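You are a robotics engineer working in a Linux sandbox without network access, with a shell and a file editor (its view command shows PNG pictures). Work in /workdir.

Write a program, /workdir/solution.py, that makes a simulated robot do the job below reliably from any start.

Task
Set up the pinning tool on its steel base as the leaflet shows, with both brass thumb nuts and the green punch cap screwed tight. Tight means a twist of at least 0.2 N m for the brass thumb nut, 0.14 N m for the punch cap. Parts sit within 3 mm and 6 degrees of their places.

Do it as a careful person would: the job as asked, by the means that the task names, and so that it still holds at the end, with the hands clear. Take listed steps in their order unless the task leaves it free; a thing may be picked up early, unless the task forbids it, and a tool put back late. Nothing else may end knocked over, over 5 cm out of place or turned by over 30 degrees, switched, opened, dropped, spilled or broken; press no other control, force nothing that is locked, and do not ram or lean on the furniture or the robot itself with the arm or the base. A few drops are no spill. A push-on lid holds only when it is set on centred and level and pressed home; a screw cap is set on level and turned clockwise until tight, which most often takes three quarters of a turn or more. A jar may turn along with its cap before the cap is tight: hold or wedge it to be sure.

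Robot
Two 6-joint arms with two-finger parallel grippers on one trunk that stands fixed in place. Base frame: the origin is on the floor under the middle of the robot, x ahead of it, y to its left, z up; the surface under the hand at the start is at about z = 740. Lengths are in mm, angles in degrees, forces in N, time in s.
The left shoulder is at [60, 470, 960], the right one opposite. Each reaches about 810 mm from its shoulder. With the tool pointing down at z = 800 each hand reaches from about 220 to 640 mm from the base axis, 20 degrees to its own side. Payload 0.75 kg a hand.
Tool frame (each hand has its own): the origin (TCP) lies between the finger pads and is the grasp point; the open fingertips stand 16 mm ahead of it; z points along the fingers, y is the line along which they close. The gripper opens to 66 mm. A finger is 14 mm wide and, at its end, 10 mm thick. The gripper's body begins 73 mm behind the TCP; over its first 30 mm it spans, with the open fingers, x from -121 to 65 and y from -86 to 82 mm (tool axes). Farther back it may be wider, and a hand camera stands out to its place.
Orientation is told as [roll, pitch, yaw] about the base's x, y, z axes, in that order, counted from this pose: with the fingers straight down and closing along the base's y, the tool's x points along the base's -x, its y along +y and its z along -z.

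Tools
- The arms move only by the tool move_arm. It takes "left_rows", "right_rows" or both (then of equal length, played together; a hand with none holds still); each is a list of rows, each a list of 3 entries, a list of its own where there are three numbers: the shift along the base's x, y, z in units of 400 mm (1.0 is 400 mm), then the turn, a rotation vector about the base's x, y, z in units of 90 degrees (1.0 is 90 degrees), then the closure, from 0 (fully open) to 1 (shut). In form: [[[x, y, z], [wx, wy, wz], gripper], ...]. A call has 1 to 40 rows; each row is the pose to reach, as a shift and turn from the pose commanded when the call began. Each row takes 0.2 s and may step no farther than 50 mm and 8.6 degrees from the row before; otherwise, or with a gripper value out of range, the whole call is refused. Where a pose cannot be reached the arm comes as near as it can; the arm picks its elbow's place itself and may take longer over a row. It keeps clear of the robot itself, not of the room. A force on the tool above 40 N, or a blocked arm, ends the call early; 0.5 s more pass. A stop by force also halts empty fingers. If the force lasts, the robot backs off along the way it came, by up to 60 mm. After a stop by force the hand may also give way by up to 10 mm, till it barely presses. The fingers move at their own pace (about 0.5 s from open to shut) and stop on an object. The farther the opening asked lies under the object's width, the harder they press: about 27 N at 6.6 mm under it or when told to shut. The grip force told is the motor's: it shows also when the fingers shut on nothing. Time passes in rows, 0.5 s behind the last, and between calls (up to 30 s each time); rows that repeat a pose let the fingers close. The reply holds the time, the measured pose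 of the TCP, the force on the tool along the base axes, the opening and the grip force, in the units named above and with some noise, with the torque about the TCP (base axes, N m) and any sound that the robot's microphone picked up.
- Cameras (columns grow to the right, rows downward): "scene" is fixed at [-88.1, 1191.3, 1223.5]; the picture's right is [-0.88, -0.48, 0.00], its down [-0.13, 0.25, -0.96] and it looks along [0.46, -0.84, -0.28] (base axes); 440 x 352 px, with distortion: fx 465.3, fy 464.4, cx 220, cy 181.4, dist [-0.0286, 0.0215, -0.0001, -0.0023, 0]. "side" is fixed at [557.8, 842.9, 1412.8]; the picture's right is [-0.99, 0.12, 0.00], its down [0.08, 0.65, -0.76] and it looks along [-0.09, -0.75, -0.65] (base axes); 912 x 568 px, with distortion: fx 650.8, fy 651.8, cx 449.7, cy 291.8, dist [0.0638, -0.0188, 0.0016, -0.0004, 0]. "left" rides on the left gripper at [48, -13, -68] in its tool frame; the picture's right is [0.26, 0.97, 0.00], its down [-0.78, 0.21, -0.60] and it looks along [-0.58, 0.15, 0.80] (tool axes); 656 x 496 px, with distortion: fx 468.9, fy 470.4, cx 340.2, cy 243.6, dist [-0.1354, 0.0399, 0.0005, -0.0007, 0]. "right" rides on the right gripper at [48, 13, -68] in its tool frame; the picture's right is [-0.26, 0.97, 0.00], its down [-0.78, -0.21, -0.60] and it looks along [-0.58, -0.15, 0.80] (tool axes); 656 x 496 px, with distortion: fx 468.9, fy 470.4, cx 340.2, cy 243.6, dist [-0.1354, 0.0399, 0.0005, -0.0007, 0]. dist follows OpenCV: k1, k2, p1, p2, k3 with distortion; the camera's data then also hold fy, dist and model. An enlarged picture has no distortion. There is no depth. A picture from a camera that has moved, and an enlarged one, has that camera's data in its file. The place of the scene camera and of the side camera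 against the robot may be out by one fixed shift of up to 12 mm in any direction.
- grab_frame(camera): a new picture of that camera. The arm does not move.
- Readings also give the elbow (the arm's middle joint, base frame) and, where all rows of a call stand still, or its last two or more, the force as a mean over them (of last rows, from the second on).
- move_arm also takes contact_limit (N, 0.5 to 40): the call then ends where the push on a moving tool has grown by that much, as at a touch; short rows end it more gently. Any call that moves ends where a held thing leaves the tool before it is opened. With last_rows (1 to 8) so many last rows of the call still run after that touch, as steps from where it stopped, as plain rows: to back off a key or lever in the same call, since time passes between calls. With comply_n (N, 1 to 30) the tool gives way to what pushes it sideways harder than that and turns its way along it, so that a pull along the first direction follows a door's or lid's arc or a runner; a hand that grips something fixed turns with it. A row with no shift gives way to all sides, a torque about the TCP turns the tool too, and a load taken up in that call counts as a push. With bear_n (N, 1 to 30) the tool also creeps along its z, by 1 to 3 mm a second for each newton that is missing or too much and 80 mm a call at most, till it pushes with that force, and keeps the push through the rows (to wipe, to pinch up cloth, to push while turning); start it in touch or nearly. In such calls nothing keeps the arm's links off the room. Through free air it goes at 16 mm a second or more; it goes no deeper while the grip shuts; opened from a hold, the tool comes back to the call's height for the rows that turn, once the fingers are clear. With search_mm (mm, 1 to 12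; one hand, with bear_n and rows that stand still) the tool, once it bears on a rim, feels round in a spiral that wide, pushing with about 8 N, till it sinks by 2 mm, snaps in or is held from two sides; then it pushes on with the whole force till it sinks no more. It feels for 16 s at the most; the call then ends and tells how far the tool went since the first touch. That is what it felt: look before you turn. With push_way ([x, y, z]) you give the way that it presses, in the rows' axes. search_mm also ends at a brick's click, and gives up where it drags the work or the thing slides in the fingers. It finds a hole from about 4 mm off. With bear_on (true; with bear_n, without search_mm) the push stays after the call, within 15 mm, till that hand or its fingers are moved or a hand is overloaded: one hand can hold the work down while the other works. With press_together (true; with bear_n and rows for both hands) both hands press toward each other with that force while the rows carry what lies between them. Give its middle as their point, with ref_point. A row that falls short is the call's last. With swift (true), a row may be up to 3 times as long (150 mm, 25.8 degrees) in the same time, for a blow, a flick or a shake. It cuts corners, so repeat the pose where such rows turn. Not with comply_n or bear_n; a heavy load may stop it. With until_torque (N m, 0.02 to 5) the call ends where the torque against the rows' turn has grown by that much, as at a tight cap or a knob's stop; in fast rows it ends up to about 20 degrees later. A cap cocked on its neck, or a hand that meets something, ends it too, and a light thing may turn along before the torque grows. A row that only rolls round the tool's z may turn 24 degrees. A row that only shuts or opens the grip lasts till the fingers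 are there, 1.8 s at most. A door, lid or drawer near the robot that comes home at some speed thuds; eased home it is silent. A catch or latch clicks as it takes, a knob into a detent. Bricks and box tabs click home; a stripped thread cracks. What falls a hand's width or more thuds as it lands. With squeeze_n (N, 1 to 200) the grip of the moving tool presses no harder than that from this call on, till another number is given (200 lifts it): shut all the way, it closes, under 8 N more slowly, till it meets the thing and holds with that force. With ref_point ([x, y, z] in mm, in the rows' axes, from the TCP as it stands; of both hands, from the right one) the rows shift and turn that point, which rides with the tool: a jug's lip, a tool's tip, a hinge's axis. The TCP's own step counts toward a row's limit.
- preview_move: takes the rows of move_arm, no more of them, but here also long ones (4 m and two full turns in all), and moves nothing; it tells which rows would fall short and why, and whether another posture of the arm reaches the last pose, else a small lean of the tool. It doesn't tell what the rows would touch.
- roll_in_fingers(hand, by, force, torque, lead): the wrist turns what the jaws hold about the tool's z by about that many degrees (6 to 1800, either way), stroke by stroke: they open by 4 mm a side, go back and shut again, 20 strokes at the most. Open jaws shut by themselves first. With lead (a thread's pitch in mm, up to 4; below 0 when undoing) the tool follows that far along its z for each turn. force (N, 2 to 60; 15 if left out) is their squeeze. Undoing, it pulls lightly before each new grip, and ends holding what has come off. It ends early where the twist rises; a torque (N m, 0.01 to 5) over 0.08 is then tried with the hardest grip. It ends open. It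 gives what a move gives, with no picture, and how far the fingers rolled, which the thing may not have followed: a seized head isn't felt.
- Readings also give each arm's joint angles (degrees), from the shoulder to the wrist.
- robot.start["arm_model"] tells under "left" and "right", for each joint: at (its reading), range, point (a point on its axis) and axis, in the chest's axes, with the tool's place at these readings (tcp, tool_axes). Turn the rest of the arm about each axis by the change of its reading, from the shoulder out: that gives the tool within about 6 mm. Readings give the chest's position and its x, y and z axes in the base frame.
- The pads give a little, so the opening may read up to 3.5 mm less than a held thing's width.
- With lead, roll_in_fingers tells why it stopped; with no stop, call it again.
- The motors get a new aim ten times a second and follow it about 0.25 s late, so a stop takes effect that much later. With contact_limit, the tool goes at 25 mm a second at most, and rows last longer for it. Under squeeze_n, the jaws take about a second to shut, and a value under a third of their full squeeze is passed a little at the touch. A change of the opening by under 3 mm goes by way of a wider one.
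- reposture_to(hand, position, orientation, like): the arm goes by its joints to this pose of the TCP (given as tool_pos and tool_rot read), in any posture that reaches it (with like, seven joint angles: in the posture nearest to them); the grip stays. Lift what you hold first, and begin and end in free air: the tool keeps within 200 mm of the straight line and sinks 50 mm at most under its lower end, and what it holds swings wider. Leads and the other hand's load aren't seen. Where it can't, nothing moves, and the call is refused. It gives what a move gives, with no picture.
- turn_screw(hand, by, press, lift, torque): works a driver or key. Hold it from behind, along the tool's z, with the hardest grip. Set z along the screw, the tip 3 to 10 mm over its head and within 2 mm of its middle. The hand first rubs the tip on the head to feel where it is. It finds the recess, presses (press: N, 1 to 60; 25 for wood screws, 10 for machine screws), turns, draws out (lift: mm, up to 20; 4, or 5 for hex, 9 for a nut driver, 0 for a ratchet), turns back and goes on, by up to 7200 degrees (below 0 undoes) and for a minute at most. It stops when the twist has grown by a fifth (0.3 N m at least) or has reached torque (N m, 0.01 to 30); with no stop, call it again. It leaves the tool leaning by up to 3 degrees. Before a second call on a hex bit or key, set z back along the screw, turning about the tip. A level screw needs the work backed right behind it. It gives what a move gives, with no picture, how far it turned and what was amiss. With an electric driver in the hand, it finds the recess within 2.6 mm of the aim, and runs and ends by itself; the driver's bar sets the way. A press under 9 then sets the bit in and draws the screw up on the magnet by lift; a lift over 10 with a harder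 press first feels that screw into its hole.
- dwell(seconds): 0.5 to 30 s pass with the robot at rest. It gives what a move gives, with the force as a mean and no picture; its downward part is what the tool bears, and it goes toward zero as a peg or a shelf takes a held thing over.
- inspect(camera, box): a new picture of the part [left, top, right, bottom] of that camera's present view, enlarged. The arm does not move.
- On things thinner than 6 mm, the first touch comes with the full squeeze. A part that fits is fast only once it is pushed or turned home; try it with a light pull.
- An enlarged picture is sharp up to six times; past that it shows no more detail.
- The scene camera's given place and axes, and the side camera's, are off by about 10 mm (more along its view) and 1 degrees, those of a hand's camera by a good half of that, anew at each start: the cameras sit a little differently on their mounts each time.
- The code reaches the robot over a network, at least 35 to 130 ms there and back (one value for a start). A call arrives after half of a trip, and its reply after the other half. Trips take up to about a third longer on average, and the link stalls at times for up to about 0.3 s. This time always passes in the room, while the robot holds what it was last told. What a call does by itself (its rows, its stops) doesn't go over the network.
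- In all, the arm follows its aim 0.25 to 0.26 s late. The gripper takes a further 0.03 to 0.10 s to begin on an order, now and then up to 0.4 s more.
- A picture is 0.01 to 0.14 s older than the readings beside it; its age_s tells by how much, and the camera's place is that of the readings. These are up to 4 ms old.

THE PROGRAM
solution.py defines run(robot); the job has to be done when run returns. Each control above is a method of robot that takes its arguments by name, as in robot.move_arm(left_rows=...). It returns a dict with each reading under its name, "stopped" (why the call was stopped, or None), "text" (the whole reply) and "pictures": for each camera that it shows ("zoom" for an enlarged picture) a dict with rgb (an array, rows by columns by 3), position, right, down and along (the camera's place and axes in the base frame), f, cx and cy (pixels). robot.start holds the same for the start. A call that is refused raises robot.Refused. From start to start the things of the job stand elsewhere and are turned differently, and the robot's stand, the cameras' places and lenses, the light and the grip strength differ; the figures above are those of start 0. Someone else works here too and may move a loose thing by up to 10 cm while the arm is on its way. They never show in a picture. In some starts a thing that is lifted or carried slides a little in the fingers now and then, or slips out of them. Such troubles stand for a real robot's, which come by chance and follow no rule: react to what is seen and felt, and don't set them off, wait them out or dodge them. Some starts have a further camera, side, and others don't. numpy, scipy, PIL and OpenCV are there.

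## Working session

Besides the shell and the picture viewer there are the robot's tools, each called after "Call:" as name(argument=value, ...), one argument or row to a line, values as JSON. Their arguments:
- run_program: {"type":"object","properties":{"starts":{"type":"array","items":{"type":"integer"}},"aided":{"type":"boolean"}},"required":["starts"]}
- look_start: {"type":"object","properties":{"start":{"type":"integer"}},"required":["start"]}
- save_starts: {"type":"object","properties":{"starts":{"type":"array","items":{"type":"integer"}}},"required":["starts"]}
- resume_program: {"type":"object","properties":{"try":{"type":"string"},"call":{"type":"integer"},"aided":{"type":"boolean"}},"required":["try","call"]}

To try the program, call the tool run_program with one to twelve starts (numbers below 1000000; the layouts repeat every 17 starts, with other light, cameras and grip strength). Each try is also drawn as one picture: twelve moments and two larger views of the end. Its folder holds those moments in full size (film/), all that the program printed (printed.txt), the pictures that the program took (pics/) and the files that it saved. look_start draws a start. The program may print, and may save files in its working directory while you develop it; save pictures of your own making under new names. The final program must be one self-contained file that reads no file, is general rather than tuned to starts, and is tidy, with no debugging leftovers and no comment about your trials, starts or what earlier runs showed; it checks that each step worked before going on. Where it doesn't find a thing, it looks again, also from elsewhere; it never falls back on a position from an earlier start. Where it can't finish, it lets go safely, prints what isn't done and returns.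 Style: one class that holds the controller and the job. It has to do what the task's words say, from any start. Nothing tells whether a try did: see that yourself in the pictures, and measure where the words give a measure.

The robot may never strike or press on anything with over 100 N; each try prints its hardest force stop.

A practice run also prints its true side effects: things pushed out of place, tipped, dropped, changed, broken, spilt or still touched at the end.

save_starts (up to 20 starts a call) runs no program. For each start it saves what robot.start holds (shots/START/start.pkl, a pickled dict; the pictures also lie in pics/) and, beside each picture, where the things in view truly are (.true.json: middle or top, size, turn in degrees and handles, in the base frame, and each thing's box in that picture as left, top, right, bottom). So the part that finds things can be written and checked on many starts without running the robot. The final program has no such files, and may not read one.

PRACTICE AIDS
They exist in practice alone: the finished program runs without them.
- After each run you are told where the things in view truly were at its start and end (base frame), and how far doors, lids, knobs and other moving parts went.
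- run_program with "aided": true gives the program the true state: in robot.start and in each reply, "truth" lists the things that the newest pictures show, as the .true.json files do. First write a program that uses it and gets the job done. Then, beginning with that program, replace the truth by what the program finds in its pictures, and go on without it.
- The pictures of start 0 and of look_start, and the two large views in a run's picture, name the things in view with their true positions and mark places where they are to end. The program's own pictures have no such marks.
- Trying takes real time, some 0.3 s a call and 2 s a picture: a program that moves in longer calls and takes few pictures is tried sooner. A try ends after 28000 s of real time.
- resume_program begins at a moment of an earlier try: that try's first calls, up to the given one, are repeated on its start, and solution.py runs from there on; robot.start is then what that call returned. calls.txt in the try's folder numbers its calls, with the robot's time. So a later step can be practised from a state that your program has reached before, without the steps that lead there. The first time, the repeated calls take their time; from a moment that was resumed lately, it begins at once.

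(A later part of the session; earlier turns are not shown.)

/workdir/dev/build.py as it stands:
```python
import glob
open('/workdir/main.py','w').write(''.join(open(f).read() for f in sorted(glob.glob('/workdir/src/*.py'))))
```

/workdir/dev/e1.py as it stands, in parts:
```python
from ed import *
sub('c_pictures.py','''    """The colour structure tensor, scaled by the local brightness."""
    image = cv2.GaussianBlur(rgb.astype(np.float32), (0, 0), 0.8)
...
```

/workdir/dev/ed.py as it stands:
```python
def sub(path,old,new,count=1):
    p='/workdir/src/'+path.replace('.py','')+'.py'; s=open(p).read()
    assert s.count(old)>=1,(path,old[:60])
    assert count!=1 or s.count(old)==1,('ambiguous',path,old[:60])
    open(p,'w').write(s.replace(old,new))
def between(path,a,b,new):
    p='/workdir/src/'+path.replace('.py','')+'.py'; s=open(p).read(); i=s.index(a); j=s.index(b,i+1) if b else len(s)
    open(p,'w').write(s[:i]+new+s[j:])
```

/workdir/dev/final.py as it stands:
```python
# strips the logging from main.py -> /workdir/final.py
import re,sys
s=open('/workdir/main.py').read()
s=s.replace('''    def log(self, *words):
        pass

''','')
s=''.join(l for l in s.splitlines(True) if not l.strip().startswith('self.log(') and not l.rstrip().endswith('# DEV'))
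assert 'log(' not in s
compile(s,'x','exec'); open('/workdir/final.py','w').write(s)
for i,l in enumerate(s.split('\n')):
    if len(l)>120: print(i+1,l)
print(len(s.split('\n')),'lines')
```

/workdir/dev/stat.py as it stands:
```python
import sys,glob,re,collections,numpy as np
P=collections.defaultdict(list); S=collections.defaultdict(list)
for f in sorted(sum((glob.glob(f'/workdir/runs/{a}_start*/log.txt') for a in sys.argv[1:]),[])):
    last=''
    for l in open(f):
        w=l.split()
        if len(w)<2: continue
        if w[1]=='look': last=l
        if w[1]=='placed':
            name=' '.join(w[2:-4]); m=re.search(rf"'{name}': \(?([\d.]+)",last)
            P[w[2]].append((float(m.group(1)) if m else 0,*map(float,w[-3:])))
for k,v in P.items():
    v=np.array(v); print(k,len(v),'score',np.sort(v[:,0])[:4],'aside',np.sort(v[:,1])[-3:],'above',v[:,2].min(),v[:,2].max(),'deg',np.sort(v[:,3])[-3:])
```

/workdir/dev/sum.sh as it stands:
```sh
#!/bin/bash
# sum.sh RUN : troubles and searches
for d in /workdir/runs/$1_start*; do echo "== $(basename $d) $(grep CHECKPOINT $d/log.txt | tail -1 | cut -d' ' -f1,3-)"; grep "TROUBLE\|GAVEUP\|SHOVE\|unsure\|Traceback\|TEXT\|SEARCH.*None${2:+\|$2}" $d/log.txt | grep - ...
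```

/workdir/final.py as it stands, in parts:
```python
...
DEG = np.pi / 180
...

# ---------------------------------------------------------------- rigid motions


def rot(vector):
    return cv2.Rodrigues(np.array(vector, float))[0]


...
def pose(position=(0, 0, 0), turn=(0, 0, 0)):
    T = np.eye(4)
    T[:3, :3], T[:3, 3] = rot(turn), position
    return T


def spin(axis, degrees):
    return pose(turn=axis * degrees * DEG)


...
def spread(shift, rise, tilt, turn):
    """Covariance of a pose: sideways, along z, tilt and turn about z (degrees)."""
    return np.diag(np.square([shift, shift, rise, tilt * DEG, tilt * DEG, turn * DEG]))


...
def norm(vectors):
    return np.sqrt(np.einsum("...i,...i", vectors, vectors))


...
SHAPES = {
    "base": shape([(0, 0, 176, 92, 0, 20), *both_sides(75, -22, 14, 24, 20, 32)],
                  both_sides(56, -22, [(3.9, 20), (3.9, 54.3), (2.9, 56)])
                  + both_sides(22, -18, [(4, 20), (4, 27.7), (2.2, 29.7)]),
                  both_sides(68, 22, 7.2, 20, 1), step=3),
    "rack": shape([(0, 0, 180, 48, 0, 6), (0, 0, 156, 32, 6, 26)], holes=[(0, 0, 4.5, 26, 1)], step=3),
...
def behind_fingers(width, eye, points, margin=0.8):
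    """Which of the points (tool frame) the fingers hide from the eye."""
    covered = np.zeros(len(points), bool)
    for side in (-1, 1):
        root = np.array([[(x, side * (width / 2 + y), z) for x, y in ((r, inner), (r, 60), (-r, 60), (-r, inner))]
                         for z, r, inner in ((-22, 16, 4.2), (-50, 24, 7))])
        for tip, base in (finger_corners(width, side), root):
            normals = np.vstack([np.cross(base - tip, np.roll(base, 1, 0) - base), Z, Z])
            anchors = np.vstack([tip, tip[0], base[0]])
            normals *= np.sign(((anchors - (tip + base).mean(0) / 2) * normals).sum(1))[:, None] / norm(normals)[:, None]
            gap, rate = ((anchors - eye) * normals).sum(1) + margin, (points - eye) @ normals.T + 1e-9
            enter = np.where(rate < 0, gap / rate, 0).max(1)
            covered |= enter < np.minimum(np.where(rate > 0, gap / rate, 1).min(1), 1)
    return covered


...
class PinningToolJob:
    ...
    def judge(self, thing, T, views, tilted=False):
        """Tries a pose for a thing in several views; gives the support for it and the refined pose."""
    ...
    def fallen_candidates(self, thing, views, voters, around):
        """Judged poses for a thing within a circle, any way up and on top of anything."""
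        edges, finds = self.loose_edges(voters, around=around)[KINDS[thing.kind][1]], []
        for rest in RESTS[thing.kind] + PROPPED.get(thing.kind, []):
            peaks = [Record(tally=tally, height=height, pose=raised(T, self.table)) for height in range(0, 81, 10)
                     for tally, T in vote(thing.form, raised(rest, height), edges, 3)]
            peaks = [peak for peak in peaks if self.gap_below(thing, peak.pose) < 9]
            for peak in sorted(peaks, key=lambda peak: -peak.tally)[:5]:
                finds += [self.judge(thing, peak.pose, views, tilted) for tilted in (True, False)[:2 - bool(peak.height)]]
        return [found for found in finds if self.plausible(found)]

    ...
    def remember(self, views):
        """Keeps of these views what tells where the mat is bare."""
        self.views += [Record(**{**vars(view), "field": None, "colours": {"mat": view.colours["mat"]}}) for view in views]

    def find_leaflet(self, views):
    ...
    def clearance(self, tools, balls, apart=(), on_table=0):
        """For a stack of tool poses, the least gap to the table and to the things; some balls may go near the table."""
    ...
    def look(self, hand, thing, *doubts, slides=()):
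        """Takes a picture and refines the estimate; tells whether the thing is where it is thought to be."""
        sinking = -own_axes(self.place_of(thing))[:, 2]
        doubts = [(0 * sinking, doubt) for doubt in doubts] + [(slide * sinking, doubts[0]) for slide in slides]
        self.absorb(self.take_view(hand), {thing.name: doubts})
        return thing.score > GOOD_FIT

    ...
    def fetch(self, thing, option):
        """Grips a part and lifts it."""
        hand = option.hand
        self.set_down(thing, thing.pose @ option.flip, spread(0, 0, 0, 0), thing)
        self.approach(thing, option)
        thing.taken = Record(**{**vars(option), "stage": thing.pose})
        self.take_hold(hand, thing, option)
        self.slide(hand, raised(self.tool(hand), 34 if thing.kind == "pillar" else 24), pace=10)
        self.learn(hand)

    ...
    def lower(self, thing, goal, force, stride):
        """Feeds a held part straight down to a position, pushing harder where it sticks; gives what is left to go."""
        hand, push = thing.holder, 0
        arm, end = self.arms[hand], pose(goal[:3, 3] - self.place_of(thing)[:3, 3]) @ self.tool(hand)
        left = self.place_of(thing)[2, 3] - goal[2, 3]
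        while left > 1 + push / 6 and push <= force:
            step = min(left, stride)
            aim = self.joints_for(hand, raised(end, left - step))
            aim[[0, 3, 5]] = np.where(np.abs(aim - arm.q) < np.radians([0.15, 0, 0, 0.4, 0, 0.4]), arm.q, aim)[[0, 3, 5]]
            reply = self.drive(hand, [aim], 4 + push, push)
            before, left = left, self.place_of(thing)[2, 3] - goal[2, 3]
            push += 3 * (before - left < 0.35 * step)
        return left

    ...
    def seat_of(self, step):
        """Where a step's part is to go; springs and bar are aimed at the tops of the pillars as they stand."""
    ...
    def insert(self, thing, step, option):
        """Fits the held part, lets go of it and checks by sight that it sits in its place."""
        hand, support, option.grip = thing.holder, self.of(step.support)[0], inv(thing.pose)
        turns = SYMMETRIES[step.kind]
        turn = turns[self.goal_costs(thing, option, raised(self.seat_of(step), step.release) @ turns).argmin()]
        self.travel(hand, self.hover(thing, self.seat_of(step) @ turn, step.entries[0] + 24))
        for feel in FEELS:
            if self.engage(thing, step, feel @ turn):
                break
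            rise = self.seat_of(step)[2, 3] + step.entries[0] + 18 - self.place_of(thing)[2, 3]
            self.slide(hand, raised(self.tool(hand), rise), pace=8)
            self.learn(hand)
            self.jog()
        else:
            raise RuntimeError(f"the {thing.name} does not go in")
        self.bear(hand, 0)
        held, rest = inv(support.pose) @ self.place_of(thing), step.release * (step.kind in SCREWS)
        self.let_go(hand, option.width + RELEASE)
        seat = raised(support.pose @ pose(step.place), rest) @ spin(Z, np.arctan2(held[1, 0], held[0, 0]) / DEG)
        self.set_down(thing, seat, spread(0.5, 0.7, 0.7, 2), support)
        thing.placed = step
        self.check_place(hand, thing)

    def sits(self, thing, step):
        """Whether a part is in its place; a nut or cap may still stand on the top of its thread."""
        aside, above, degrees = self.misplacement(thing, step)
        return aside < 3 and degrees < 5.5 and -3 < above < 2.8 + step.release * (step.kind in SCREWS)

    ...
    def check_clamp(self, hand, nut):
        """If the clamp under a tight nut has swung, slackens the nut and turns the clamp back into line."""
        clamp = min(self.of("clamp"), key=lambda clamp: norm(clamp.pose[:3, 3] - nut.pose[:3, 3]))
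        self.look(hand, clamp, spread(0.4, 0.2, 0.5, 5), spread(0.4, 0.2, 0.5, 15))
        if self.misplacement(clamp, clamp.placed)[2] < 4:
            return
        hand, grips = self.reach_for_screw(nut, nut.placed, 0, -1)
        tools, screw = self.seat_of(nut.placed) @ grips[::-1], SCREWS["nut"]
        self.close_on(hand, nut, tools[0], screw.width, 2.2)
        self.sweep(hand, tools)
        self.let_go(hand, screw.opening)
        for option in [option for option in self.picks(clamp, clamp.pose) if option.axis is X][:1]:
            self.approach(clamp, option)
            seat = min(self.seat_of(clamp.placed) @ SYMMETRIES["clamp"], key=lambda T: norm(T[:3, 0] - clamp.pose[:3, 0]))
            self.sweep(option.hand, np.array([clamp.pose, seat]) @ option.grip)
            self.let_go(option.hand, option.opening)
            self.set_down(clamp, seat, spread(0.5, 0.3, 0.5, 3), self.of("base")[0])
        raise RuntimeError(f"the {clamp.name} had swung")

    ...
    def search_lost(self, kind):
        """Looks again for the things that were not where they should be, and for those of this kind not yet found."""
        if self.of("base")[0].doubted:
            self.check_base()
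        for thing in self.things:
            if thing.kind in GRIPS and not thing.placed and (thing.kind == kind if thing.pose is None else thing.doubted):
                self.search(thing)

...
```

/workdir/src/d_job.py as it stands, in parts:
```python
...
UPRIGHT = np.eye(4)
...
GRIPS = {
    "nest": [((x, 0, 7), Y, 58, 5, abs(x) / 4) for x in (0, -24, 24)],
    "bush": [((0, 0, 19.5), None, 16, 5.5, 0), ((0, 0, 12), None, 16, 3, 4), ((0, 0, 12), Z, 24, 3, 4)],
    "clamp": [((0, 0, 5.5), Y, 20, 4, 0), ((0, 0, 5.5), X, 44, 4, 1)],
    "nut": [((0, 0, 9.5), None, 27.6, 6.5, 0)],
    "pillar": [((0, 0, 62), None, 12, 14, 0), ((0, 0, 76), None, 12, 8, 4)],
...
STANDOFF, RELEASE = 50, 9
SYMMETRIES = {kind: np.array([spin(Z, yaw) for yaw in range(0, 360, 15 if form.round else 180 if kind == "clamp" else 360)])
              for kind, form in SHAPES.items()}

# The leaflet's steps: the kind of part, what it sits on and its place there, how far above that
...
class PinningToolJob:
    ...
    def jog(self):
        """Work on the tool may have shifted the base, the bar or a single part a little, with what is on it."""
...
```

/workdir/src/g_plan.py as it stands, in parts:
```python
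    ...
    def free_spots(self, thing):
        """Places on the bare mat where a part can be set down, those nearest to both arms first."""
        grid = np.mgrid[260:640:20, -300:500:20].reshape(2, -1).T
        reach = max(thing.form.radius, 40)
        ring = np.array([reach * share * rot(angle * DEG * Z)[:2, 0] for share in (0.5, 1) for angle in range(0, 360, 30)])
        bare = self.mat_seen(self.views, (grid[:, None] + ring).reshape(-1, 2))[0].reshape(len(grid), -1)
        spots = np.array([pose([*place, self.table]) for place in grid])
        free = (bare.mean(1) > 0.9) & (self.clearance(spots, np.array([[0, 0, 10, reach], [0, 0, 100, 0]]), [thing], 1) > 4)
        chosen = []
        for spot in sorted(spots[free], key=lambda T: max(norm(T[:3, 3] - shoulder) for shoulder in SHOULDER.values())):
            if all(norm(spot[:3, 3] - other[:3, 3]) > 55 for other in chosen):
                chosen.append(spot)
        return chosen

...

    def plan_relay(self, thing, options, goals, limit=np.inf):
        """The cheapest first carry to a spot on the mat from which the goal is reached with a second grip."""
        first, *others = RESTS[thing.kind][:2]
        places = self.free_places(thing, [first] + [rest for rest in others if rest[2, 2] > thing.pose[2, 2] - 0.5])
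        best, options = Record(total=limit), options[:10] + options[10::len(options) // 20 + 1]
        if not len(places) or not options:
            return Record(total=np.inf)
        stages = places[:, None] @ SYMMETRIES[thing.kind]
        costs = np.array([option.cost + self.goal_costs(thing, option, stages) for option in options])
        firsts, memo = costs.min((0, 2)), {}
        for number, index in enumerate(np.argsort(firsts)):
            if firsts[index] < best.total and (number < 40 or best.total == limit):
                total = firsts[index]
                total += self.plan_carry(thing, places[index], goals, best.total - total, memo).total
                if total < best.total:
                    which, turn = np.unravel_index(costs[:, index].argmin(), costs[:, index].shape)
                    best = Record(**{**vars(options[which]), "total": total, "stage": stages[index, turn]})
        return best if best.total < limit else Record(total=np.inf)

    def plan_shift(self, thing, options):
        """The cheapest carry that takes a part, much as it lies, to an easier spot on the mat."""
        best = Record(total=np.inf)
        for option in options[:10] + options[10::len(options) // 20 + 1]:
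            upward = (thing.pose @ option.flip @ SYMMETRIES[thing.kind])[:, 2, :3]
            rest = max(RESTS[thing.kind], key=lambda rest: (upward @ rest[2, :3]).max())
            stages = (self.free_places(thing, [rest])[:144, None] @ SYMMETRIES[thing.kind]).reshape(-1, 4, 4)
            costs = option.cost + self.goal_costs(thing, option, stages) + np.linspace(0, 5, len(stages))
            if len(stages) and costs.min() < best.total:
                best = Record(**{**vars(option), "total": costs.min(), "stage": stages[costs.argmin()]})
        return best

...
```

```bash
cd /workdir/dev; cat > e_tmp.py <<'E'
from ed import *
sub('b_shapes','''            normals *= np.sign(((anchors - (tip + base).mean(0) / 2) * normals).sum(1))[:, None] / norm(normals)[:, None]
''','''            outward = np.sign(((anchors - (tip + base).mean(0) / 2) * normals).sum(1))
            normals *= (outward / norm(normals))[:, None]
''')
sub('d_job' if 'SYMMETRIES = {' in open('/workdir/src/d_job.py').read() else 'c_pictures','''SYMMETRIES = {kind: np.array([spin(Z, yaw) for yaw in range(0, 360, 15 if form.round else 180 if kind == "clamp" else 360)])
              for kind, form in SHAPES.items()}
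''','''SYMMETRIES = {kind: np.array([spin(Z, yaw) for yaw in range(0, 360, 15 if form.round else 360)])
              for kind, form in SHAPES.items()}
SYMMETRIES["clamp"] = np.array([UPRIGHT, spin(Z, 180)])
''')
sub('e_find','''                finds += [self.judge(thing, peak.pose, views, tilted) for tilted in (True, False)[:2 - bool(peak.height)]]
''','''                ways = (True,) if peak.height else (True, False)
                finds += [self.judge(thing, peak.pose, views, tilted) for tilted in ways]
''')
sub('e_find','''        self.views += [Record(**{**vars(view), "field": None, "colours": {"mat": view.colours["mat"]}}) for view in views]
''','''        self.views += [varied(view, field=None, colours={"mat": view.colours["mat"]}) for view in views]
''')
sub('a_head','''# ---------------------------------------------------------------- rigid motions
''','''
def varied(record, **changes):
    return Record(**{**vars(record), **changes})


# ---------------------------------------------------------------- rigid motions
''')
sub('g_plan' if 'plan_relay' in open('/workdir/src/g_plan.py').read() else 'f_move','''Record(**{**vars(options[which]), "total": total, "stage": stages[index, turn]})''','''varied(options[which], total=total, stage=stages[index, turn])''')
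sub('g_plan','''Record(**{**vars(option), "total": costs.min(), "stage": stages[costs.argmin()]})''','''varied(option, total=costs.min(), stage=stages[costs.argmin()])''')
sub('h_work','''Record(**{**vars(option), "stage": thing.pose})''','''varied(option, stage=thing.pose)''')
sub('g_plan','''        ring = np.array([reach * share * rot(angle * DEG * Z)[:2, 0] for share in (0.5, 1) for angle in range(0, 360, 30)])
''','''        ring = np.array([radius * rot(angle * DEG * Z)[:2, 0]
                         for radius in (reach / 2, reach) for angle in range(0, 360, 30)])
''')
sub('g_plan','''        free = (bare.mean(1) > 0.9) & (self.clearance(spots, np.array([[0, 0, 10, reach], [0, 0, 100, 0]]), [thing], 1) > 4)
''','''        room = self.clearance(spots, np.array([[0, 0, 10, reach], [0, 0, 100, 0]]), [thing], on_table=1)
        free = (bare.mean(1) > 0.9) & (room > 4)
''')
sub('h_work','''            aim[[0, 3, 5]] = np.where(np.abs(aim - arm.q) < np.radians([0.15, 0, 0, 0.4, 0, 0.4]), arm.q, aim)[[0, 3, 5]]
''','''            aim = np.where(np.abs(aim - arm.q) < np.radians([0.15, 0, 0, 0.4, 0, 0.4]), arm.q, aim)
''')
sub('h_work','''        self.jog()
        while not (self.look(hand, thing, spread(0.5, 6, 2, 4), spread(4, 6, 12, 10)) and self.sits(thing, thing.placed)):
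''','''        doubts = spread(0.5, 6, 2, 4), spread(4, 6, 12, 10)
        self.jog()
        while not (self.look(hand, thing, *doubts) and self.sits(thing, thing.placed)):
''')
sub('h_work','''            seat = min(self.seat_of(clamp.placed) @ SYMMETRIES["clamp"], key=lambda T: norm(T[:3, 0] - clamp.pose[:3, 0]))
''','''            seat = max(self.seat_of(clamp.placed) @ SYMMETRIES["clamp"], key=lambda T: T[:3, 0] @ clamp.pose[:3, 0])
''')
sub('h_work','''            if thing.kind in GRIPS and not thing.placed and (thing.kind == kind if thing.pose is None else thing.doubted):
''','''            lost = thing.kind == kind if thing.pose is None else thing.doubted
            if lost and thing.kind in GRIPS and not thing.placed:
''')
E
python3 e_tmp.py; cd ..; python3 dev/build.py; python3 dev/final.py; python3 dev/attrs.py | grep -v top; cp dev/fresh.py solution.py
```

```text
1962 lines
undefined methods: set()
unused: ['__init__']
long lines [818, 1087, 1128, 1157, 1888, 1937] 1992
```

Call:
run_program(
  starts=[35,39,40,43,44,46,47,49,50,34,45,37],
  aided=true,
)

```text
start 35: the program ran to its end; ended at 1429 s after 698 calls; force stops 0; side effects: none; picture: runs/027_start35/film.png
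truly, at the start (base frame, mm): tool base middle [455.0, 145.0, 768.0], turned -62.0 degrees; nest block middle [423.0, -67.0, 746.0], turned 103.0 degrees; anvil bush middle [615.0, 343.0, 752.0], turned -175.0 degrees; strap clamp middle [317.0, 182.0, 744.0], turned 86.0 degrees; guide pillar middle [576.0, 418.0, 788.0], turned -90.0 degrees; die spring middle [590.0, 233.0, 760.0], turned -83.0 degrees; strap clamp middle [450.0, -185.0, 744.0], turned -51.0 degrees; guide pillar middle [576.0, 302.0, 788.0], turned -90.0 degrees; die spring middle [479.0, 421.0, 760.0], turned -175.0 degrees; top bar middle [568.0, -119.0, 752.0], turned -90.0 degrees; punch middle [465.0, 296.0, 746.0], turned -58.0 degrees; brass thumb nut middle [386.0, 369.0, 747.0], turned -148.0 degrees; brass thumb nut middle [496.0, -24.0, 747.0], turned -168.0 degrees; punch cap middle [320.0, 386.0, 757.0], turned -96.0 degrees; yellow plug middle [355.0, -259.0, 746.0], turned 0.0 degrees; blue plug middle [390.0, -271.0, 746.0], turned 0.0 degrees
truly, at the end (base frame, mm): tool base middle [451.0, 149.0, 768.0], turned -64.0 degrees; nest block middle [448.0, 148.0, 766.0], turned -63.0 degrees; anvil bush middle [463.0, 156.0, 772.0], turned 166.0 degrees; strap clamp middle [406.0, 190.0, 776.0], turned 116.0 degrees; guide pillar middle [441.0, 221.0, 788.0], turned -69.0 degrees; die spring middle [500.0, 98.0, 780.0], turned -70.0 degrees; strap clamp middle [456.0, 89.0, 776.0], turned 117.0 degrees; guide pillar middle [499.0, 98.0, 788.0], turned -119.0 degrees; die spring middle [441.0, 221.0, 780.0], turned 123.0 degrees; top bar middle [470.0, 160.0, 812.0], turned -65.0 degrees; punch middle [463.0, 156.0, 812.0], turned 144.0 degrees; brass thumb nut middle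 [406.0, 190.0, 788.0], turned 95.0 degrees; brass thumb nut middle [456.0, 89.0, 788.0], turned 123.0 degrees; punch cap middle [463.0, 156.0, 832.0], turned -111.0 degrees; blue plug middle [390.0, -271.0, 746.0], turned 0.0 degrees; yellow plug middle [355.0, -259.0, 746.0], turned 0.0 degrees

start 39: the program ran to its end; ended at 1364 s after 664 calls; force stops 0; side effects: none; picture: runs/027_start39/film.png
truly, at the start (base frame, mm): tool base middle [427.0, 35.0, 768.0], turned -101.0 degrees; nest block middle [565.0, 26.0, 746.0], turned -144.0 degrees; anvil bush middle [483.0, 354.0, 752.0], turned 57.0 degrees; strap clamp middle [473.0, -107.0, 744.0], turned -38.0 degrees; guide pillar middle [576.0, 418.0, 788.0], turned -90.0 degrees; die spring middle [509.0, 239.0, 760.0], turned 73.0 degrees; strap clamp middle [330.0, 145.0, 744.0], turned 95.0 degrees; guide pillar middle [576.0, 302.0, 788.0], turned -90.0 degrees; die spring middle [443.0, 496.0, 760.0], turned 116.0 degrees; top bar middle [621.0, -167.0, 752.0], turned -158.0 degrees; punch middle [376.0, 212.0, 746.0], turned 160.0 degrees; brass thumb nut middle [331.0, 299.0, 747.0], turned 120.0 degrees; brass thumb nut middle [433.0, 236.0, 747.0], turned -5.0 degrees; punch cap middle [388.0, 354.0, 757.0], turned -176.0 degrees; yellow plug middle [355.0, -259.0, 746.0], turned 0.0 degrees; blue plug middle [390.0, -271.0, 746.0], turned 0.0 degrees
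truly, at the end (base frame, mm): tool base middle [425.0, 35.0, 768.0], turned -102.0 degrees; nest block middle [422.0, 36.0, 766.0], turned -102.0 degrees; anvil bush middle [439.0, 32.0, 772.0], turned 16.0 degrees; strap clamp middle [392.0, -15.0, 776.0], turned 78.0 degrees; guide pillar middle [461.0, 96.0, 788.0], turned -107.0 degrees; die spring middle [432.0, -37.0, 780.0], turned 45.0 degrees; strap clamp middle [415.0, 94.0, 776.0], turned 78.0 degrees; guide pillar middle [432.0, -37.0, 788.0], turned -113.0 degrees; die spring middle [461.0, 96.0, 780.0], turned 136.0 degrees; top bar middle [446.0, 29.0, 812.0], turned -102.0 degrees; punch middle [438.0, 30.0, 812.0], turned 107.0 degrees; brass thumb nut middle [415.0, 94.0, 788.0], turned -7.0 degrees; brass thumb nut middle [391.0, -15.0, 788.0], turned -121.0 degrees; punch cap middle [439.0, 30.0, 832.0], turned 152.0 degrees; blue plug middle [390.0, -271.0, 746.0], turned 0.0 degrees; yellow plug middle [355.0, -259.0, 746.0], turned 0.0 degrees

start 40: the program ran to its end; ended at 1292 s after 626 calls; force stops 0; side effects: none; picture: runs/027_start40/film.png
truly, at the start (base frame, mm): tool base middle [383.0, 181.0, 768.0], turned -92.0 degrees; nest block middle [415.0, 9.0, 746.0], turned 71.0 degrees; anvil bush middle [266.0, 223.0, 752.0], turned 118.0 degrees; strap clamp middle [526.0, -175.0, 744.0], turned -92.0 degrees; guide pillar middle [526.0, 418.0, 788.0], turned -90.0 degrees; die spring middle [344.0, 333.0, 760.0], turned -2.0 degrees; strap clamp middle [338.0, 36.0, 744.0], turned 92.0 degrees; guide pillar middle [526.0, 302.0, 788.0], turned -90.0 degrees; die spring middle [536.0, 486.0, 760.0], turned -131.0 degrees; top bar middle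 [515.0, -5.0, 752.0], turned 102.0 degrees; punch middle [314.0, 412.0, 746.0], turned 145.0 degrees; brass thumb nut middle [428.0, 463.0, 747.0], turned 132.0 degrees; brass thumb nut middle [399.0, 342.0, 747.0], turned 145.0 degrees; punch cap middle [460.0, 347.0, 757.0], turned 21.0 degrees; leaflet middle [683.0, 157.0, 873.0], turned -93.0 degrees; yellow plug middle [305.0, -259.0, 746.0], turned 0.0 degrees
truly, at the end (base frame, mm): tool base middle [381.0, 184.0, 768.0], turned -93.0 degrees; nest block middle [378.0, 184.0, 766.0], turned -93.0 degrees; anvil bush middle [395.0, 183.0, 772.0], turned 115.0 degrees; strap clamp middle [356.0, 129.0, 776.0], turned -92.0 degrees; guide pillar middle [407.0, 250.0, 788.0], turned -106.0 degrees; die spring middle [407.0, 250.0, 780.0], turned 75.0 degrees; strap clamp middle [362.0, 241.0, 776.0], turned 87.0 degrees; guide pillar middle [399.0, 114.0, 788.0], turned -104.0 degrees; die spring middle [399.0, 114.0, 780.0], turned 140.0 degrees; top bar middle [403.0, 181.0, 812.0], turned -94.0 degrees; punch middle [395.0, 182.0, 812.0], turned -76.0 degrees; brass thumb nut middle [361.0, 241.0, 788.0], turned -25.0 degrees; brass thumb nut middle [356.0, 129.0, 788.0], turned 45.0 degrees; punch cap middle [395.0, 182.0, 832.0], turned -7.0 degrees; jack board middle [235.0, 785.0, 748.0], turned -98.0 degrees; red plug middle [375.0, -283.0, 746.0], turned 0.0 degrees

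start 43: the program ran to its end; ended at 1402 s after 710 calls; force stops 0; side effects: none; picture: runs/027_start43/film.png
truly, at the start (base frame, mm): tool base middle [450.0, 126.0, 768.0], turned -86.0 degrees; nest block middle [398.0, -57.0, 746.0], turned 90.0 degrees; anvil bush middle [347.0, 191.0, 752.0], turned 128.0 degrees; strap clamp middle [384.0, -242.0, 744.0], turned 8.0 degrees; guide pillar middle [576.0, 368.0, 788.0], turned -90.0 degrees; die spring middle [461.0, 295.0, 760.0], turned -178.0 degrees; strap clamp middle [362.0, 40.0, 744.0], turned -88.0 degrees; guide pillar middle [576.0, 252.0, 788.0], turned -90.0 degrees; die spring middle [417.0, 279.0, 760.0], turned 107.0 degrees; top bar middle [550.0, -72.0, 752.0], turned -179.0 degrees; punch middle [533.0, 428.0, 746.0], turned -92.0 degrees; brass thumb nut middle [561.0, 127.0, 747.0], turned -102.0 degrees; brass thumb nut middle [422.0, 339.0, 747.0], turned -85.0 degrees; punch cap middle [325.0, -28.0, 757.0], turned 126.0 degrees; yellow plug middle [355.0, -309.0, 746.0], turned 0.0 degrees; blue plug middle [390.0, -321.0, 746.0], turned 0.0 degrees
truly, at the end (base frame, mm): tool base middle [448.0, 128.0, 768.0], turned -86.0 degrees; nest block middle [445.0, 128.0, 766.0], turned -86.0 degrees; anvil bush middle [463.0, 129.0, 772.0], turned 131.0 degrees; strap clamp middle [430.0, 71.0, 776.0], turned -86.0 degrees; guide pillar middle [467.0, 197.0, 788.0], turned -75.0 degrees; die spring middle [467.0, 197.0, 780.0], turned -143.0 degrees; strap clamp middle [423.0, 183.0, 776.0], turned -86.0 degrees; guide pillar middle [474.0, 61.0, 788.0], turned -98.0 degrees; die spring middle [474.0, 61.0, 780.0], turned 107.0 degrees; top bar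 middle [470.0, 129.0, 812.0], turned -88.0 degrees; punch middle [462.0, 129.0, 812.0], turned 173.0 degrees; brass thumb nut middle [430.0, 70.0, 788.0], turned 152.0 degrees; brass thumb nut middle [423.0, 182.0, 788.0], turned -118.0 degrees; punch cap middle [462.0, 129.0, 832.0], turned 146.0 degrees; yellow plug middle [355.0, -309.0, 746.0], turned 0.0 degrees; blue plug middle [390.0, -321.0, 746.0], turned 0.0 degrees

start 44: the program ran to its end; ended at 1433 s after 720 calls; force stops 0; side effects: none; picture: runs/027_start44/film.png
truly, at the start (base frame, mm): tool base middle [367.0, 96.0, 768.0], turned -100.0 degrees; nest block middle [437.0, -180.0, 746.0], turned -75.0 degrees; anvil bush middle [514.0, 263.0, 752.0], turned 161.0 degrees; strap clamp middle [357.0, -240.0, 744.0], turned -116.0 degrees; guide pillar middle [576.0, 318.0, 788.0], turned -90.0 degrees; die spring middle [520.0, 393.0, 760.0], turned -169.0 degrees; strap clamp middle [391.0, -85.0, 744.0], turned -1.0 degrees; guide pillar middle [576.0, 202.0, 788.0], turned -90.0 degrees; die spring middle [466.0, 132.0, 760.0], turned -145.0 degrees; top bar middle [533.0, -42.0, 752.0], turned 84.0 degrees; punch middle [454.0, 273.0, 746.0], turned 90.0 degrees; brass thumb nut middle [541.0, 106.0, 747.0], turned -120.0 degrees; brass thumb nut middle [488.0, 203.0, 747.0], turned 175.0 degrees; punch cap middle [343.0, 348.0, 757.0], turned 14.0 degrees; yellow plug middle [355.0, -359.0, 746.0], turned 0.0 degrees; blue plug middle [390.0, -371.0, 746.0], turned 0.0 degrees
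truly, at the end (base frame, mm): tool base middle [366.0, 98.0, 768.0], turned -100.0 degrees; nest block middle [363.0, 99.0, 766.0], turned -100.0 degrees; anvil bush middle [379.0, 96.0, 772.0], turned 121.0 degrees; strap clamp middle [354.0, 157.0, 776.0], turned 80.0 degrees; guide pillar middle [401.0, 161.0, 788.0], turned -89.0 degrees; die spring middle [401.0, 161.0, 780.0], turned -177.0 degrees; strap clamp middle [335.0, 47.0, 776.0], turned 80.0 degrees; guide pillar middle [374.0, 28.0, 788.0], turned -89.0 degrees; die spring middle [375.0, 28.0, 780.0], turned 138.0 degrees; top bar middle [388.0, 94.0, 812.0], turned -102.0 degrees; punch middle [380.0, 96.0, 812.0], turned -55.0 degrees; brass thumb nut middle [335.0, 47.0, 788.0], turned 129.0 degrees; brass thumb nut middle [354.0, 157.0, 788.0], turned 73.0 degrees; punch cap middle [380.0, 96.0, 832.0], turned -26.0 degrees; jack board middle [285.0, 685.0, 748.0], turned -98.0 degrees; yellow plug middle [355.0, -359.0, 746.0], turned 0.0 degrees
truly, parts that move: brown mailer right inner wall turns from 90 (shut) to 0 (open) degrees: 0 at the start, 0 to 0 on the way, 0 at the end

start 46: the program ran to its end; ended at 1620 s after 778 calls; force stops 0; side effects: none; picture: runs/027_start46/film.png
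truly, at the start (base frame, mm): tool base middle [376.0, 272.0, 768.0], turned 169.0 degrees; nest block middle [302.0, 80.0, 746.0], turned 79.0 degrees; anvil bush middle [399.0, 513.0, 752.0], turned -140.0 degrees; strap clamp middle [405.0, -173.0, 744.0], turned 146.0 degrees; guide pillar middle [526.0, 418.0, 788.0], turned -90.0 degrees; die spring middle [446.0, 446.0, 760.0], turned -84.0 degrees; strap clamp middle [558.0, -137.0, 744.0], turned 10.0 degrees; guide pillar middle [526.0, 302.0, 788.0], turned -90.0 degrees; die spring middle [412.0, 45.0, 760.0], turned 100.0 degrees; top bar middle [504.0, -3.0, 752.0], turned 82.0 degrees; punch middle [424.0, 392.0, 746.0], turned 95.0 degrees; brass thumb nut middle [405.0, 103.0, 747.0], turned 55.0 degrees; brass thumb nut middle [413.0, -93.0, 747.0], turned 116.0 degrees; punch cap middle [372.0, 172.0, 757.0], turned 87.0 degrees; yellow plug middle [305.0, -259.0, 746.0], turned 0.0 degrees; blue plug middle [340.0, -271.0, 746.0], turned 0.0 degrees
truly, at the end (base frame, mm): tool base middle [374.0, 276.0, 768.0], turned 170.0 degrees; nest block middle [375.0, 278.0, 766.0], turned 170.0 degrees; anvil bush middle [372.0, 261.0, 772.0], turned -179.0 degrees; strap clamp middle [433.0, 287.0, 776.0], turned -10.0 degrees; guide pillar middle [437.0, 241.0, 788.0], turned -158.0 degrees; die spring middle [303.0, 267.0, 780.0], turned -83.0 degrees; strap clamp middle [323.0, 307.0, 776.0], turned 170.0 degrees; guide pillar middle [303.0, 267.0, 788.0], turned -179.0 degrees; die spring middle [437.0, 241.0, 780.0], turned 105.0 degrees; top bar middle [370.0, 254.0, 812.0], turned 168.0 degrees; punch middle [371.0, 262.0, 812.0], turned 178.0 degrees; brass thumb nut middle [433.0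, 287.0, 788.0], turned 46.0 degrees; brass thumb nut middle [323.0, 307.0, 788.0], turned -3.0 degrees; punch cap middle [371.0, 262.0, 832.0], turned 95.0 degrees; red plug middle [375.0, -283.0, 746.0], turned 0.0 degrees; blue plug middle [340.0, -271.0, 746.0], turned 0.0 degrees

start 47: the program ran to its end; ended at 1318 s after 674 calls; force stops 0; side effects: none; picture: runs/027_start47/film.png
truly, at the start (base frame, mm): tool base middle [406.0, 29.0, 768.0], turned -94.0 degrees; nest block middle [342.0, -271.0, 746.0], turned 147.0 degrees; anvil bush middle [548.0, -20.0, 752.0], turned -52.0 degrees; strap clamp middle [381.0, -123.0, 744.0], turned -112.0 degrees; guide pillar middle [526.0, 268.0, 788.0], turned -90.0 degrees; die spring middle [462.0, 174.0, 760.0], turned -9.0 degrees; strap clamp middle [622.0, -238.0, 744.0], turned -7.0 degrees; guide pillar middle [526.0, 152.0, 788.0], turned -90.0 degrees; die spring middle [554.0, 37.0, 760.0], turned 89.0 degrees; top bar middle [504.0, -184.0, 752.0], turned 101.0 degrees; punch middle [374.0, 259.0, 746.0], turned -170.0 degrees; brass thumb nut middle [303.0, 34.0, 747.0], turned 93.0 degrees; brass thumb nut middle [368.0, 188.0, 747.0], turned -155.0 degrees; punch cap middle [454.0, 260.0, 757.0], turned -33.0 degrees; leaflet middle [680.0, 48.0, 873.0], turned -89.0 degrees; yellow plug middle [305.0, -409.0, 746.0], turned 0.0 degrees
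truly, at the end (base frame, mm): tool base middle [404.0, 30.0, 768.0], turned -94.0 degrees; nest block middle [401.0, 31.0, 766.0], turned -94.0 degrees; anvil bush middle [419.0, 30.0, 772.0], turned -44.0 degrees; strap clamp middle [379.0, -24.0, 776.0], turned -94.0 degrees; guide pillar middle [432.0, 97.0, 788.0], turned -61.0 degrees; die spring middle [431.0, 97.0, 780.0], turned -59.0 degrees; strap clamp middle [387.0, 88.0, 776.0], turned 86.0 degrees; guide pillar middle [420.0, -39.0, 788.0], turned -106.0 degrees; die spring middle [420.0, -39.0, 780.0], turned 100.0 degrees; top bar middle [426.0, 29.0, 812.0], turned -96.0 degrees; punch middle [418.0, 30.0, 812.0], turned 123.0 degrees; brass thumb nut middle [378.0, -24.0, 788.0], turned 94.0 degrees; brass thumb nut middle [387.0, 88.0, 788.0], turned 74.0 degrees; punch cap middle [418.0, 30.0, 832.0], turned -47.0 degrees; blue plug middle [340.0, -421.0, 746.0], turned 0.0 degrees; yellow plug middle [305.0, -409.0, 746.0], turned 0.0 degrees
truly, parts that move: brown mailer right lid wing turns from 90 (shut) to 0 (open) degrees: 0 at the start, 0 to 0 on the way, 0 at the end; brown mailer right back ear turns from 90 (shut) to 0 (open) degrees: 0 at the start, 0 to 0 on the way, 0 at the end; brown mailer right inner wall turns from 90 (shut) to 0 (open) degrees: 0 at the start, 0 to 0 on the way, 0 at the end; brown mailer right outer wall turns from 90 (shut) to 0 (open) degrees: -0 at the start, -0 to -0 on the way, -0 at the end

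start 49: the program ran to its end; ended at 1291 s after 635 calls; force stops 0; side effects: none; picture: runs/027_start49/film.png
truly, at the start (base frame, mm): tool base middle [327.0, 57.0, 768.0], turned 88.0 degrees; nest block middle [343.0, -189.0, 746.0], turned -148.0 degrees; anvil bush middle [619.0, 322.0, 752.0], turned -135.0 degrees; strap clamp middle [500.0, -2.0, 744.0], turned 157.0 degrees; guide pillar middle [526.0, 268.0, 788.0], turned -90.0 degrees; die spring middle [370.0, 308.0, 760.0], turned -127.0 degrees; strap clamp middle [489.0, -99.0, 744.0], turned -152.0 degrees; guide pillar middle [526.0, 152.0, 788.0], turned -90.0 degrees; die spring middle [586.0, 238.0, 760.0], turned 96.0 degrees; top bar middle [549.0, -293.0, 752.0], turned -2.0 degrees; punch middle [555.0, 68.0, 746.0], turned 96.0 degrees; brass thumb nut middle [446.0, 63.0, 747.0], turned -145.0 degrees; brass thumb nut middle [391.0, 198.0, 747.0], turned -100.0 degrees; punch cap middle [444.0, 219.0, 757.0], turned 11.0 degrees; brown mailer right inner wall middle [255.0, 756.0, 741.0], turned to 0.0 degrees (shut 90.0, open 0.0); brown mailer right wall top middle [255.0, 790.0, 741.0], turned to 0.0 degrees (shut 90.0, open 0.0)
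truly, at the end (base frame, mm): tool base middle [325.0, 61.0, 768.0], turned 88.0 degrees; nest block middle [328.0, 61.0, 766.0], turned 89.0 degrees; anvil bush middle [312.0, 61.0, 772.0], turned 177.0 degrees; strap clamp middle [349.0, 116.0, 776.0], turned 88.0 degrees; guide pillar middle [301.0, -6.0, 788.0], turned -81.0 degrees; die spring middle [300.0, -6.0, 780.0], turned 126.0 degrees; strap clamp middle [345.0, 5.0, 776.0], turned -91.0 degrees; guide pillar middle [307.0, 130.0, 788.0], turned -81.0 degrees; die spring middle [306.0, 130.0, 780.0], turned 77.0 degrees; top bar middle [304.0, 62.0, 812.0], turned 87.0 degrees; punch middle [312.0, 62.0, 812.0], turned -66.0 degrees; brass thumb nut middle [346.0, 5.0, 788.0], turned 161.0 degrees; brass thumb nut middle [349.0, 117.0, 788.0], turned 131.0 degrees; punch cap middle [312.0, 62.0, 832.0], turned -16.0 degrees; blue plug middle [340.0, -421.0, 746.0], turned 0.0 degrees; red plug middle [375.0, -433.0, 746.0], turned 0.0 degrees
truly, parts that move: brown mailer right inner wall turns from 90 (shut) to 0 (open) degrees: 0 at the start, 0 to 0 on the way, 0 at the end; brown mailer right wall top turns from 90 (shut) to 0 (open) degrees: 0 at the start, 0 to 0 on the way, 0 at the end

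start 50: the program ran to its end; ended at 1385 s after 667 calls; force stops 0; side effects: none; picture: runs/027_start50/film.png
truly, at the start (base frame, mm): tool base middle [379.0, 28.0, 768.0], turned -83.0 degrees; nest block middle [329.0, -197.0, 746.0], turned 84.0 degrees; anvil bush middle [526.0, 444.0, 752.0], turned 58.0 degrees; strap clamp middle [476.0, 161.0, 744.0], turned -110.0 degrees; guide pillar middle [526.0, 368.0, 788.0], turned -90.0 degrees; die spring middle [389.0, 175.0, 760.0], turned -35.0 degrees; strap clamp middle [397.0, -127.0, 744.0], turned -119.0 degrees; guide pillar middle [526.0, 252.0, 788.0], turned -90.0 degrees; die spring middle [547.0, 116.0, 760.0], turned 18.0 degrees; top bar middle [280.0, 37.0, 752.0], turned 95.0 degrees; punch middle [557.0, 179.0, 746.0], turned -16.0 degrees; brass thumb nut middle [441.0, 397.0, 747.0], turned -49.0 degrees; brass thumb nut middle [491.0, 47.0, 747.0], turned 20.0 degrees; punch cap middle [324.0, 320.0, 757.0], turned 142.0 degrees; yellow plug middle [305.0, -309.0, 746.0], turned 0.0 degrees; blue plug middle [340.0, -321.0, 746.0], turned 0.0 degrees
truly, at the end (base frame, mm): tool base middle [376.0, 28.0, 768.0], turned -84.0 degrees; nest block middle [373.0, 28.0, 766.0], turned -84.0 degrees; anvil bush middle [391.0, 30.0, 772.0], turned 33.0 degrees; strap clamp middle [348.0, 82.0, 776.0], turned -84.0 degrees; guide pillar middle [392.0, 98.0, 788.0], turned -73.0 degrees; die spring middle [392.0, 98.0, 780.0], turned -104.0 degrees; strap clamp middle [361.0, -30.0, 776.0], turned -83.0 degrees; guide pillar middle [405.0, -38.0, 788.0], turned -116.0 degrees; die spring middle [405.0, -38.0, 780.0], turned 23.0 degrees; top bar middle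 [398.0, 29.0, 812.0], turned -85.0 degrees; punch middle [390.0, 29.0, 812.0], turned -59.0 degrees; brass thumb nut middle [348.0, 82.0, 788.0], turned -170.0 degrees; brass thumb nut middle [360.0, -30.0, 788.0], turned -25.0 degrees; punch cap middle [390.0, 29.0, 832.0], turned -116.0 degrees; red plug middle [375.0, -333.0, 746.0], turned 0.0 degrees; blue plug middle [340.0, -321.0, 746.0], turned 0.0 degrees

start 34: the program ran to its end; ended at 1414 s after 681 calls; force stops 0; side effects: none; picture: runs/027_start34/film.png
truly, at the start (base frame, mm): tool base middle [476.0, 100.0, 768.0], turned -90.0 degrees; nest block middle [460.0, -108.0, 746.0], turned -151.0 degrees; anvil bush middle [400.0, 46.0, 752.0], turned 151.0 degrees; strap clamp middle [554.0, -101.0, 744.0], turned 108.0 degrees; guide pillar middle [626.0, 368.0, 788.0], turned -90.0 degrees; die spring middle [725.0, 444.0, 760.0], turned 57.0 degrees; strap clamp middle [393.0, -20.0, 744.0], turned -4.0 degrees; guide pillar middle [626.0, 252.0, 788.0], turned -90.0 degrees; die spring middle [449.0, 222.0, 760.0], turned 41.0 degrees; top bar middle [628.0, -72.0, 752.0], turned -92.0 degrees; punch middle [608.0, 67.0, 746.0], turned 46.0 degrees; brass thumb nut middle [718.0, 356.0, 747.0], turned -101.0 degrees; brass thumb nut middle [398.0, 235.0, 747.0], turned 66.0 degrees; punch cap middle [456.0, 315.0, 757.0], turned 75.0 degrees; yellow plug middle [405.0, -309.0, 746.0], turned 0.0 degrees; blue plug middle [440.0, -321.0, 746.0], turned 0.0 degrees
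truly, at the end (base frame, mm): tool base middle [472.0, 102.0, 768.0], turned -90.0 degrees; nest block middle [470.0, 102.0, 766.0], turned -90.0 degrees; anvil bush middle [487.0, 102.0, 772.0], turned 105.0 degrees; strap clamp middle [451.0, 46.0, 776.0], turned 91.0 degrees; guide pillar middle [495.0, 171.0, 788.0], turned -79.0 degrees; die spring middle [493.0, 35.0, 780.0], turned 30.0 degrees; strap clamp middle [451.0, 158.0, 776.0], turned -90.0 degrees; guide pillar middle [493.0, 35.0, 788.0], turned -103.0 degrees; die spring middle [495.0, 171.0, 780.0], turned 139.0 degrees; top bar middle [494.0, 103.0, 812.0], turned -91.0 degrees; punch middle [486.0, 104.0, 812.0], turned -17.0 degrees; brass thumb nut middle [450.0, 46.0, 788.0], turned 126.0 degrees; brass thumb nut middle [450.0, 158.0, 788.0], turned -74.0 degrees; punch cap middle [486.0, 104.0, 832.0], turned 65.0 degrees; yellow plug middle [405.0, -309.0, 746.0], turned 0.0 degrees; blue plug middle [440.0, -321.0, 746.0], turned 0.0 degrees

start 45: the program ran to its end; ended at 1449 s after 703 calls; force stops 0; side effects: none; picture: runs/027_start45/film.png
truly, at the start (base frame, mm): tool base middle [385.0, 136.0, 768.0], turned -78.0 degrees; nest block middle [413.0, -121.0, 746.0], turned -125.0 degrees; anvil bush middle [359.0, 293.0, 752.0], turned 13.0 degrees; strap clamp middle [357.0, -13.0, 744.0], turned 48.0 degrees; guide pillar middle [526.0, 368.0, 788.0], turned -90.0 degrees; die spring middle [293.0, 310.0, 760.0], turned 66.0 degrees; strap clamp middle [440.0, -2.0, 744.0], turned -150.0 degrees; guide pillar middle [526.0, 252.0, 788.0], turned -90.0 degrees; die spring middle [432.0, 416.0, 760.0], turned 37.0 degrees; top bar middle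 [568.0, -237.0, 752.0], turned 6.0 degrees; punch middle [277.0, 161.0, 746.0], turned -27.0 degrees; brass thumb nut middle [591.0, 398.0, 747.0], turned -161.0 degrees; brass thumb nut middle [659.0, -141.0, 747.0], turned 6.0 degrees; punch cap middle [428.0, 350.0, 757.0], turned 74.0 degrees; leaflet middle [679.0, 114.0, 873.0], turned -86.0 degrees; yellow plug middle [305.0, -309.0, 746.0], turned 0.0 degrees
truly, at the end (base frame, mm): tool base middle [383.0, 138.0, 768.0], turned -79.0 degrees; nest block middle [380.0, 138.0, 766.0], turned -79.0 degrees; anvil bush middle [397.0, 140.0, 772.0], turned 9.0 degrees; strap clamp middle [372.0, 79.0, 776.0], turned 101.0 degrees; guide pillar middle [416.0, 75.0, 788.0], turned -91.0 degrees; die spring middle [392.0, 209.0, 780.0], turned -26.0 degrees; strap clamp middle [351.0, 189.0, 776.0], turned -79.0 degrees; guide pillar middle [393.0, 209.0, 788.0], turned -66.0 degrees; die spring middle [416.0, 75.0, 780.0], turned 53.0 degrees; top bar middle [405.0, 142.0, 812.0], turned -81.0 degrees; punch middle [397.0, 141.0, 812.0], turned 164.0 degrees; brass thumb nut middle [351.0, 189.0, 788.0], turned 56.0 degrees; brass thumb nut middle [372.0, 79.0, 788.0], turned -9.0 degrees; punch cap middle [397.0, 141.0, 832.0], turned 52.0 degrees; red plug middle [375.0, -333.0, 746.0], turned 0.0 degrees; blue plug middle [340.0, -321.0, 746.0], turned 0.0 degrees

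start 37: the program ran to its end; ended at 1426 s after 706 calls; force stops 0; side effects: none; picture: runs/027_start37/film.png
truly, at the start (base frame, mm): tool base middle [412.0, 84.0, 768.0], turned 176.0 degrees; nest block middle [313.0, -189.0, 746.0], turned 111.0 degrees; anvil bush middle [438.0, 431.0, 752.0], turned -71.0 degrees; strap clamp middle [282.0, -7.0, 744.0], turned -93.0 degrees; guide pillar middle [476.0, 368.0, 788.0], turned -90.0 degrees; die spring middle [411.0, 279.0, 760.0], turned -170.0 degrees; strap clamp middle [434.0, -81.0, 744.0], turned -135.0 degrees; guide pillar middle [476.0, 252.0, 788.0], turned -90.0 degrees; die spring middle [276.0, 128.0, 760.0], turned -156.0 degrees; top bar middle [467.0, -193.0, 752.0], turned 16.0 degrees; punch middle [319.0, 357.0, 746.0], turned -1.0 degrees; brass thumb nut middle [282.0, 267.0, 747.0], turned -79.0 degrees; brass thumb nut middle [339.0, 208.0, 747.0], turned -178.0 degrees; punch cap middle [631.0, 400.0, 757.0], turned 64.0 degrees; leaflet middle [631.0, 120.0, 873.0], turned -87.0 degrees; white plug middle [362.0, -309.0, 746.0], turned -180.0 degrees
truly, at the end (base frame, mm): tool base middle [409.0, 88.0, 768.0], turned 177.0 degrees; nest block middle [409.0, 91.0, 766.0], turned 177.0 degrees; anvil bush middle [408.0, 74.0, 772.0], turned -104.0 degrees; strap clamp middle [466.0, 107.0, 776.0], turned 177.0 degrees; guide pillar middle [339.0, 71.0, 788.0], turned -172.0 degrees; die spring middle [475.0, 62.0, 780.0], turned 156.0 degrees; strap clamp middle [355.0, 113.0, 776.0], turned 177.0 degrees; guide pillar middle [475.0, 62.0, 788.0], turned -128.0 degrees; die spring middle [340.0, 71.0, 780.0], turned 112.0 degrees; top bar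 middle [407.0, 66.0, 812.0], turned 176.0 degrees; punch middle [407.0, 74.0, 812.0], turned -48.0 degrees; brass thumb nut middle [354.0, 113.0, 788.0], turned -82.0 degrees; brass thumb nut middle [466.0, 107.0, 788.0], turned -173.0 degrees; punch cap middle [407.0, 74.0, 832.0], turned -105.0 degrees; red plug middle [325.0, -333.0, 746.0], turned 0.0 degrees; blue plug middle [290.0, -321.0, 746.0], turned 0.0 degrees
```

```bash
cd /workdir; dev/sum.sh 027; python3 dev/stat.py 027 | cut -c1-220
```

```text
== 027_start34 681 end t 1414.30 cpu 163.63 MB 290
74 TROUBLE the nest is not where it was 
== 027_start35 698 end t 1429.20 cpu 183.51 MB 354
617 unsure punch True 3.44 -0.70 5.04
== 027_start37 706 end t 1426.00 cpu 153.95 MB 290
505 unsure spring 1 True 3.75 0.00 4.90
== 027_start39 664 end t 1364.10 cpu 137.50 MB 312
== 027_start40 626 end t 1291.70 cpu 137.15 MB 286
536 unsure punch False 0.00 0.00 0.00
== 027_start43 710 end t 1401.90 cpu 160.24 MB 300
91 TROUBLE the clamp 2 is not where it was 
== 027_start44 720 end t 1433.10 cpu 158.18 MB 307
== 027_start45 703 end t 1448.50 cpu 175.96 MB 292
104 TROUBLE the clamp 2 is not where it was 
== 027_start46 778 end t 1619.50 cpu 214.68 MB 341
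141 TROUBLE the clamp 1 is not where it was 
629 TROUBLE the bar is not seen in the fingers 
== 027_start47 674 end t 1318.10 cpu 142.49 MB 283
515 unsure spring 2 True 4.15 -0.58 3.64
572 unsure punch True 3.19 -1.98 4.87
== 027_start49 635 end t 1291.10 cpu 146.98 MB 287
== 027_start50 667 end t 1384.70 cpu 132.50 MB 285
472 unsure spring 1 True 3.47 -0.17 3.70
nest 12 score [0.81 0.84 0.87 0.87] aside [0.44 0.74 0.78] above -0.75 -0.29 deg [0.45 0.47 0.54]
bush 12 score [0.82 0.88 0.88 0.88] aside [0.38 0.39 0.43] above -0.71 0.55 deg [0.41 0.63 1.09]
clamp 24 score [0.79 0.8  0.85 0.85] aside [0.73 0.76 0.76] above -1.65 -0.06 deg [1.59 1.72 1.98]
nut 48 score [0.74 0.74 0.76 0.77] aside [0.36 0.38 0.51] above -0.83 7.61 deg [0.68 0.69 0.79]
pillar 24 score [0.75 0.76 0.77 0.8 ] aside [0.47 0.48 0.57] above -1.27 0.2 deg [0.21 0.22 0.23]
spring 24 score [0.74 0.75 0.76 0.76] aside [1.25 1.48 2.4 ] above -0.53 0.27 deg [1.21 1.26 2.13]
bar 12 score [0.74 0.76 0.76 0.78] aside [1.18 1.34 2.08] above -1.36 -0.1 deg [0.88 0.89 0.94]
punch 12 score [0.79 0.81 0.83 0.83] aside [0.4  0.51 0.96] above -0.9 0.59 deg [0.84 1.18 1.44]
cap 24 score [0.68 0.73 0.73 0.74] aside [0.91 1.11 1.14] above 0.84 5.95 deg [1.23 1.47 1.6 ]
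```

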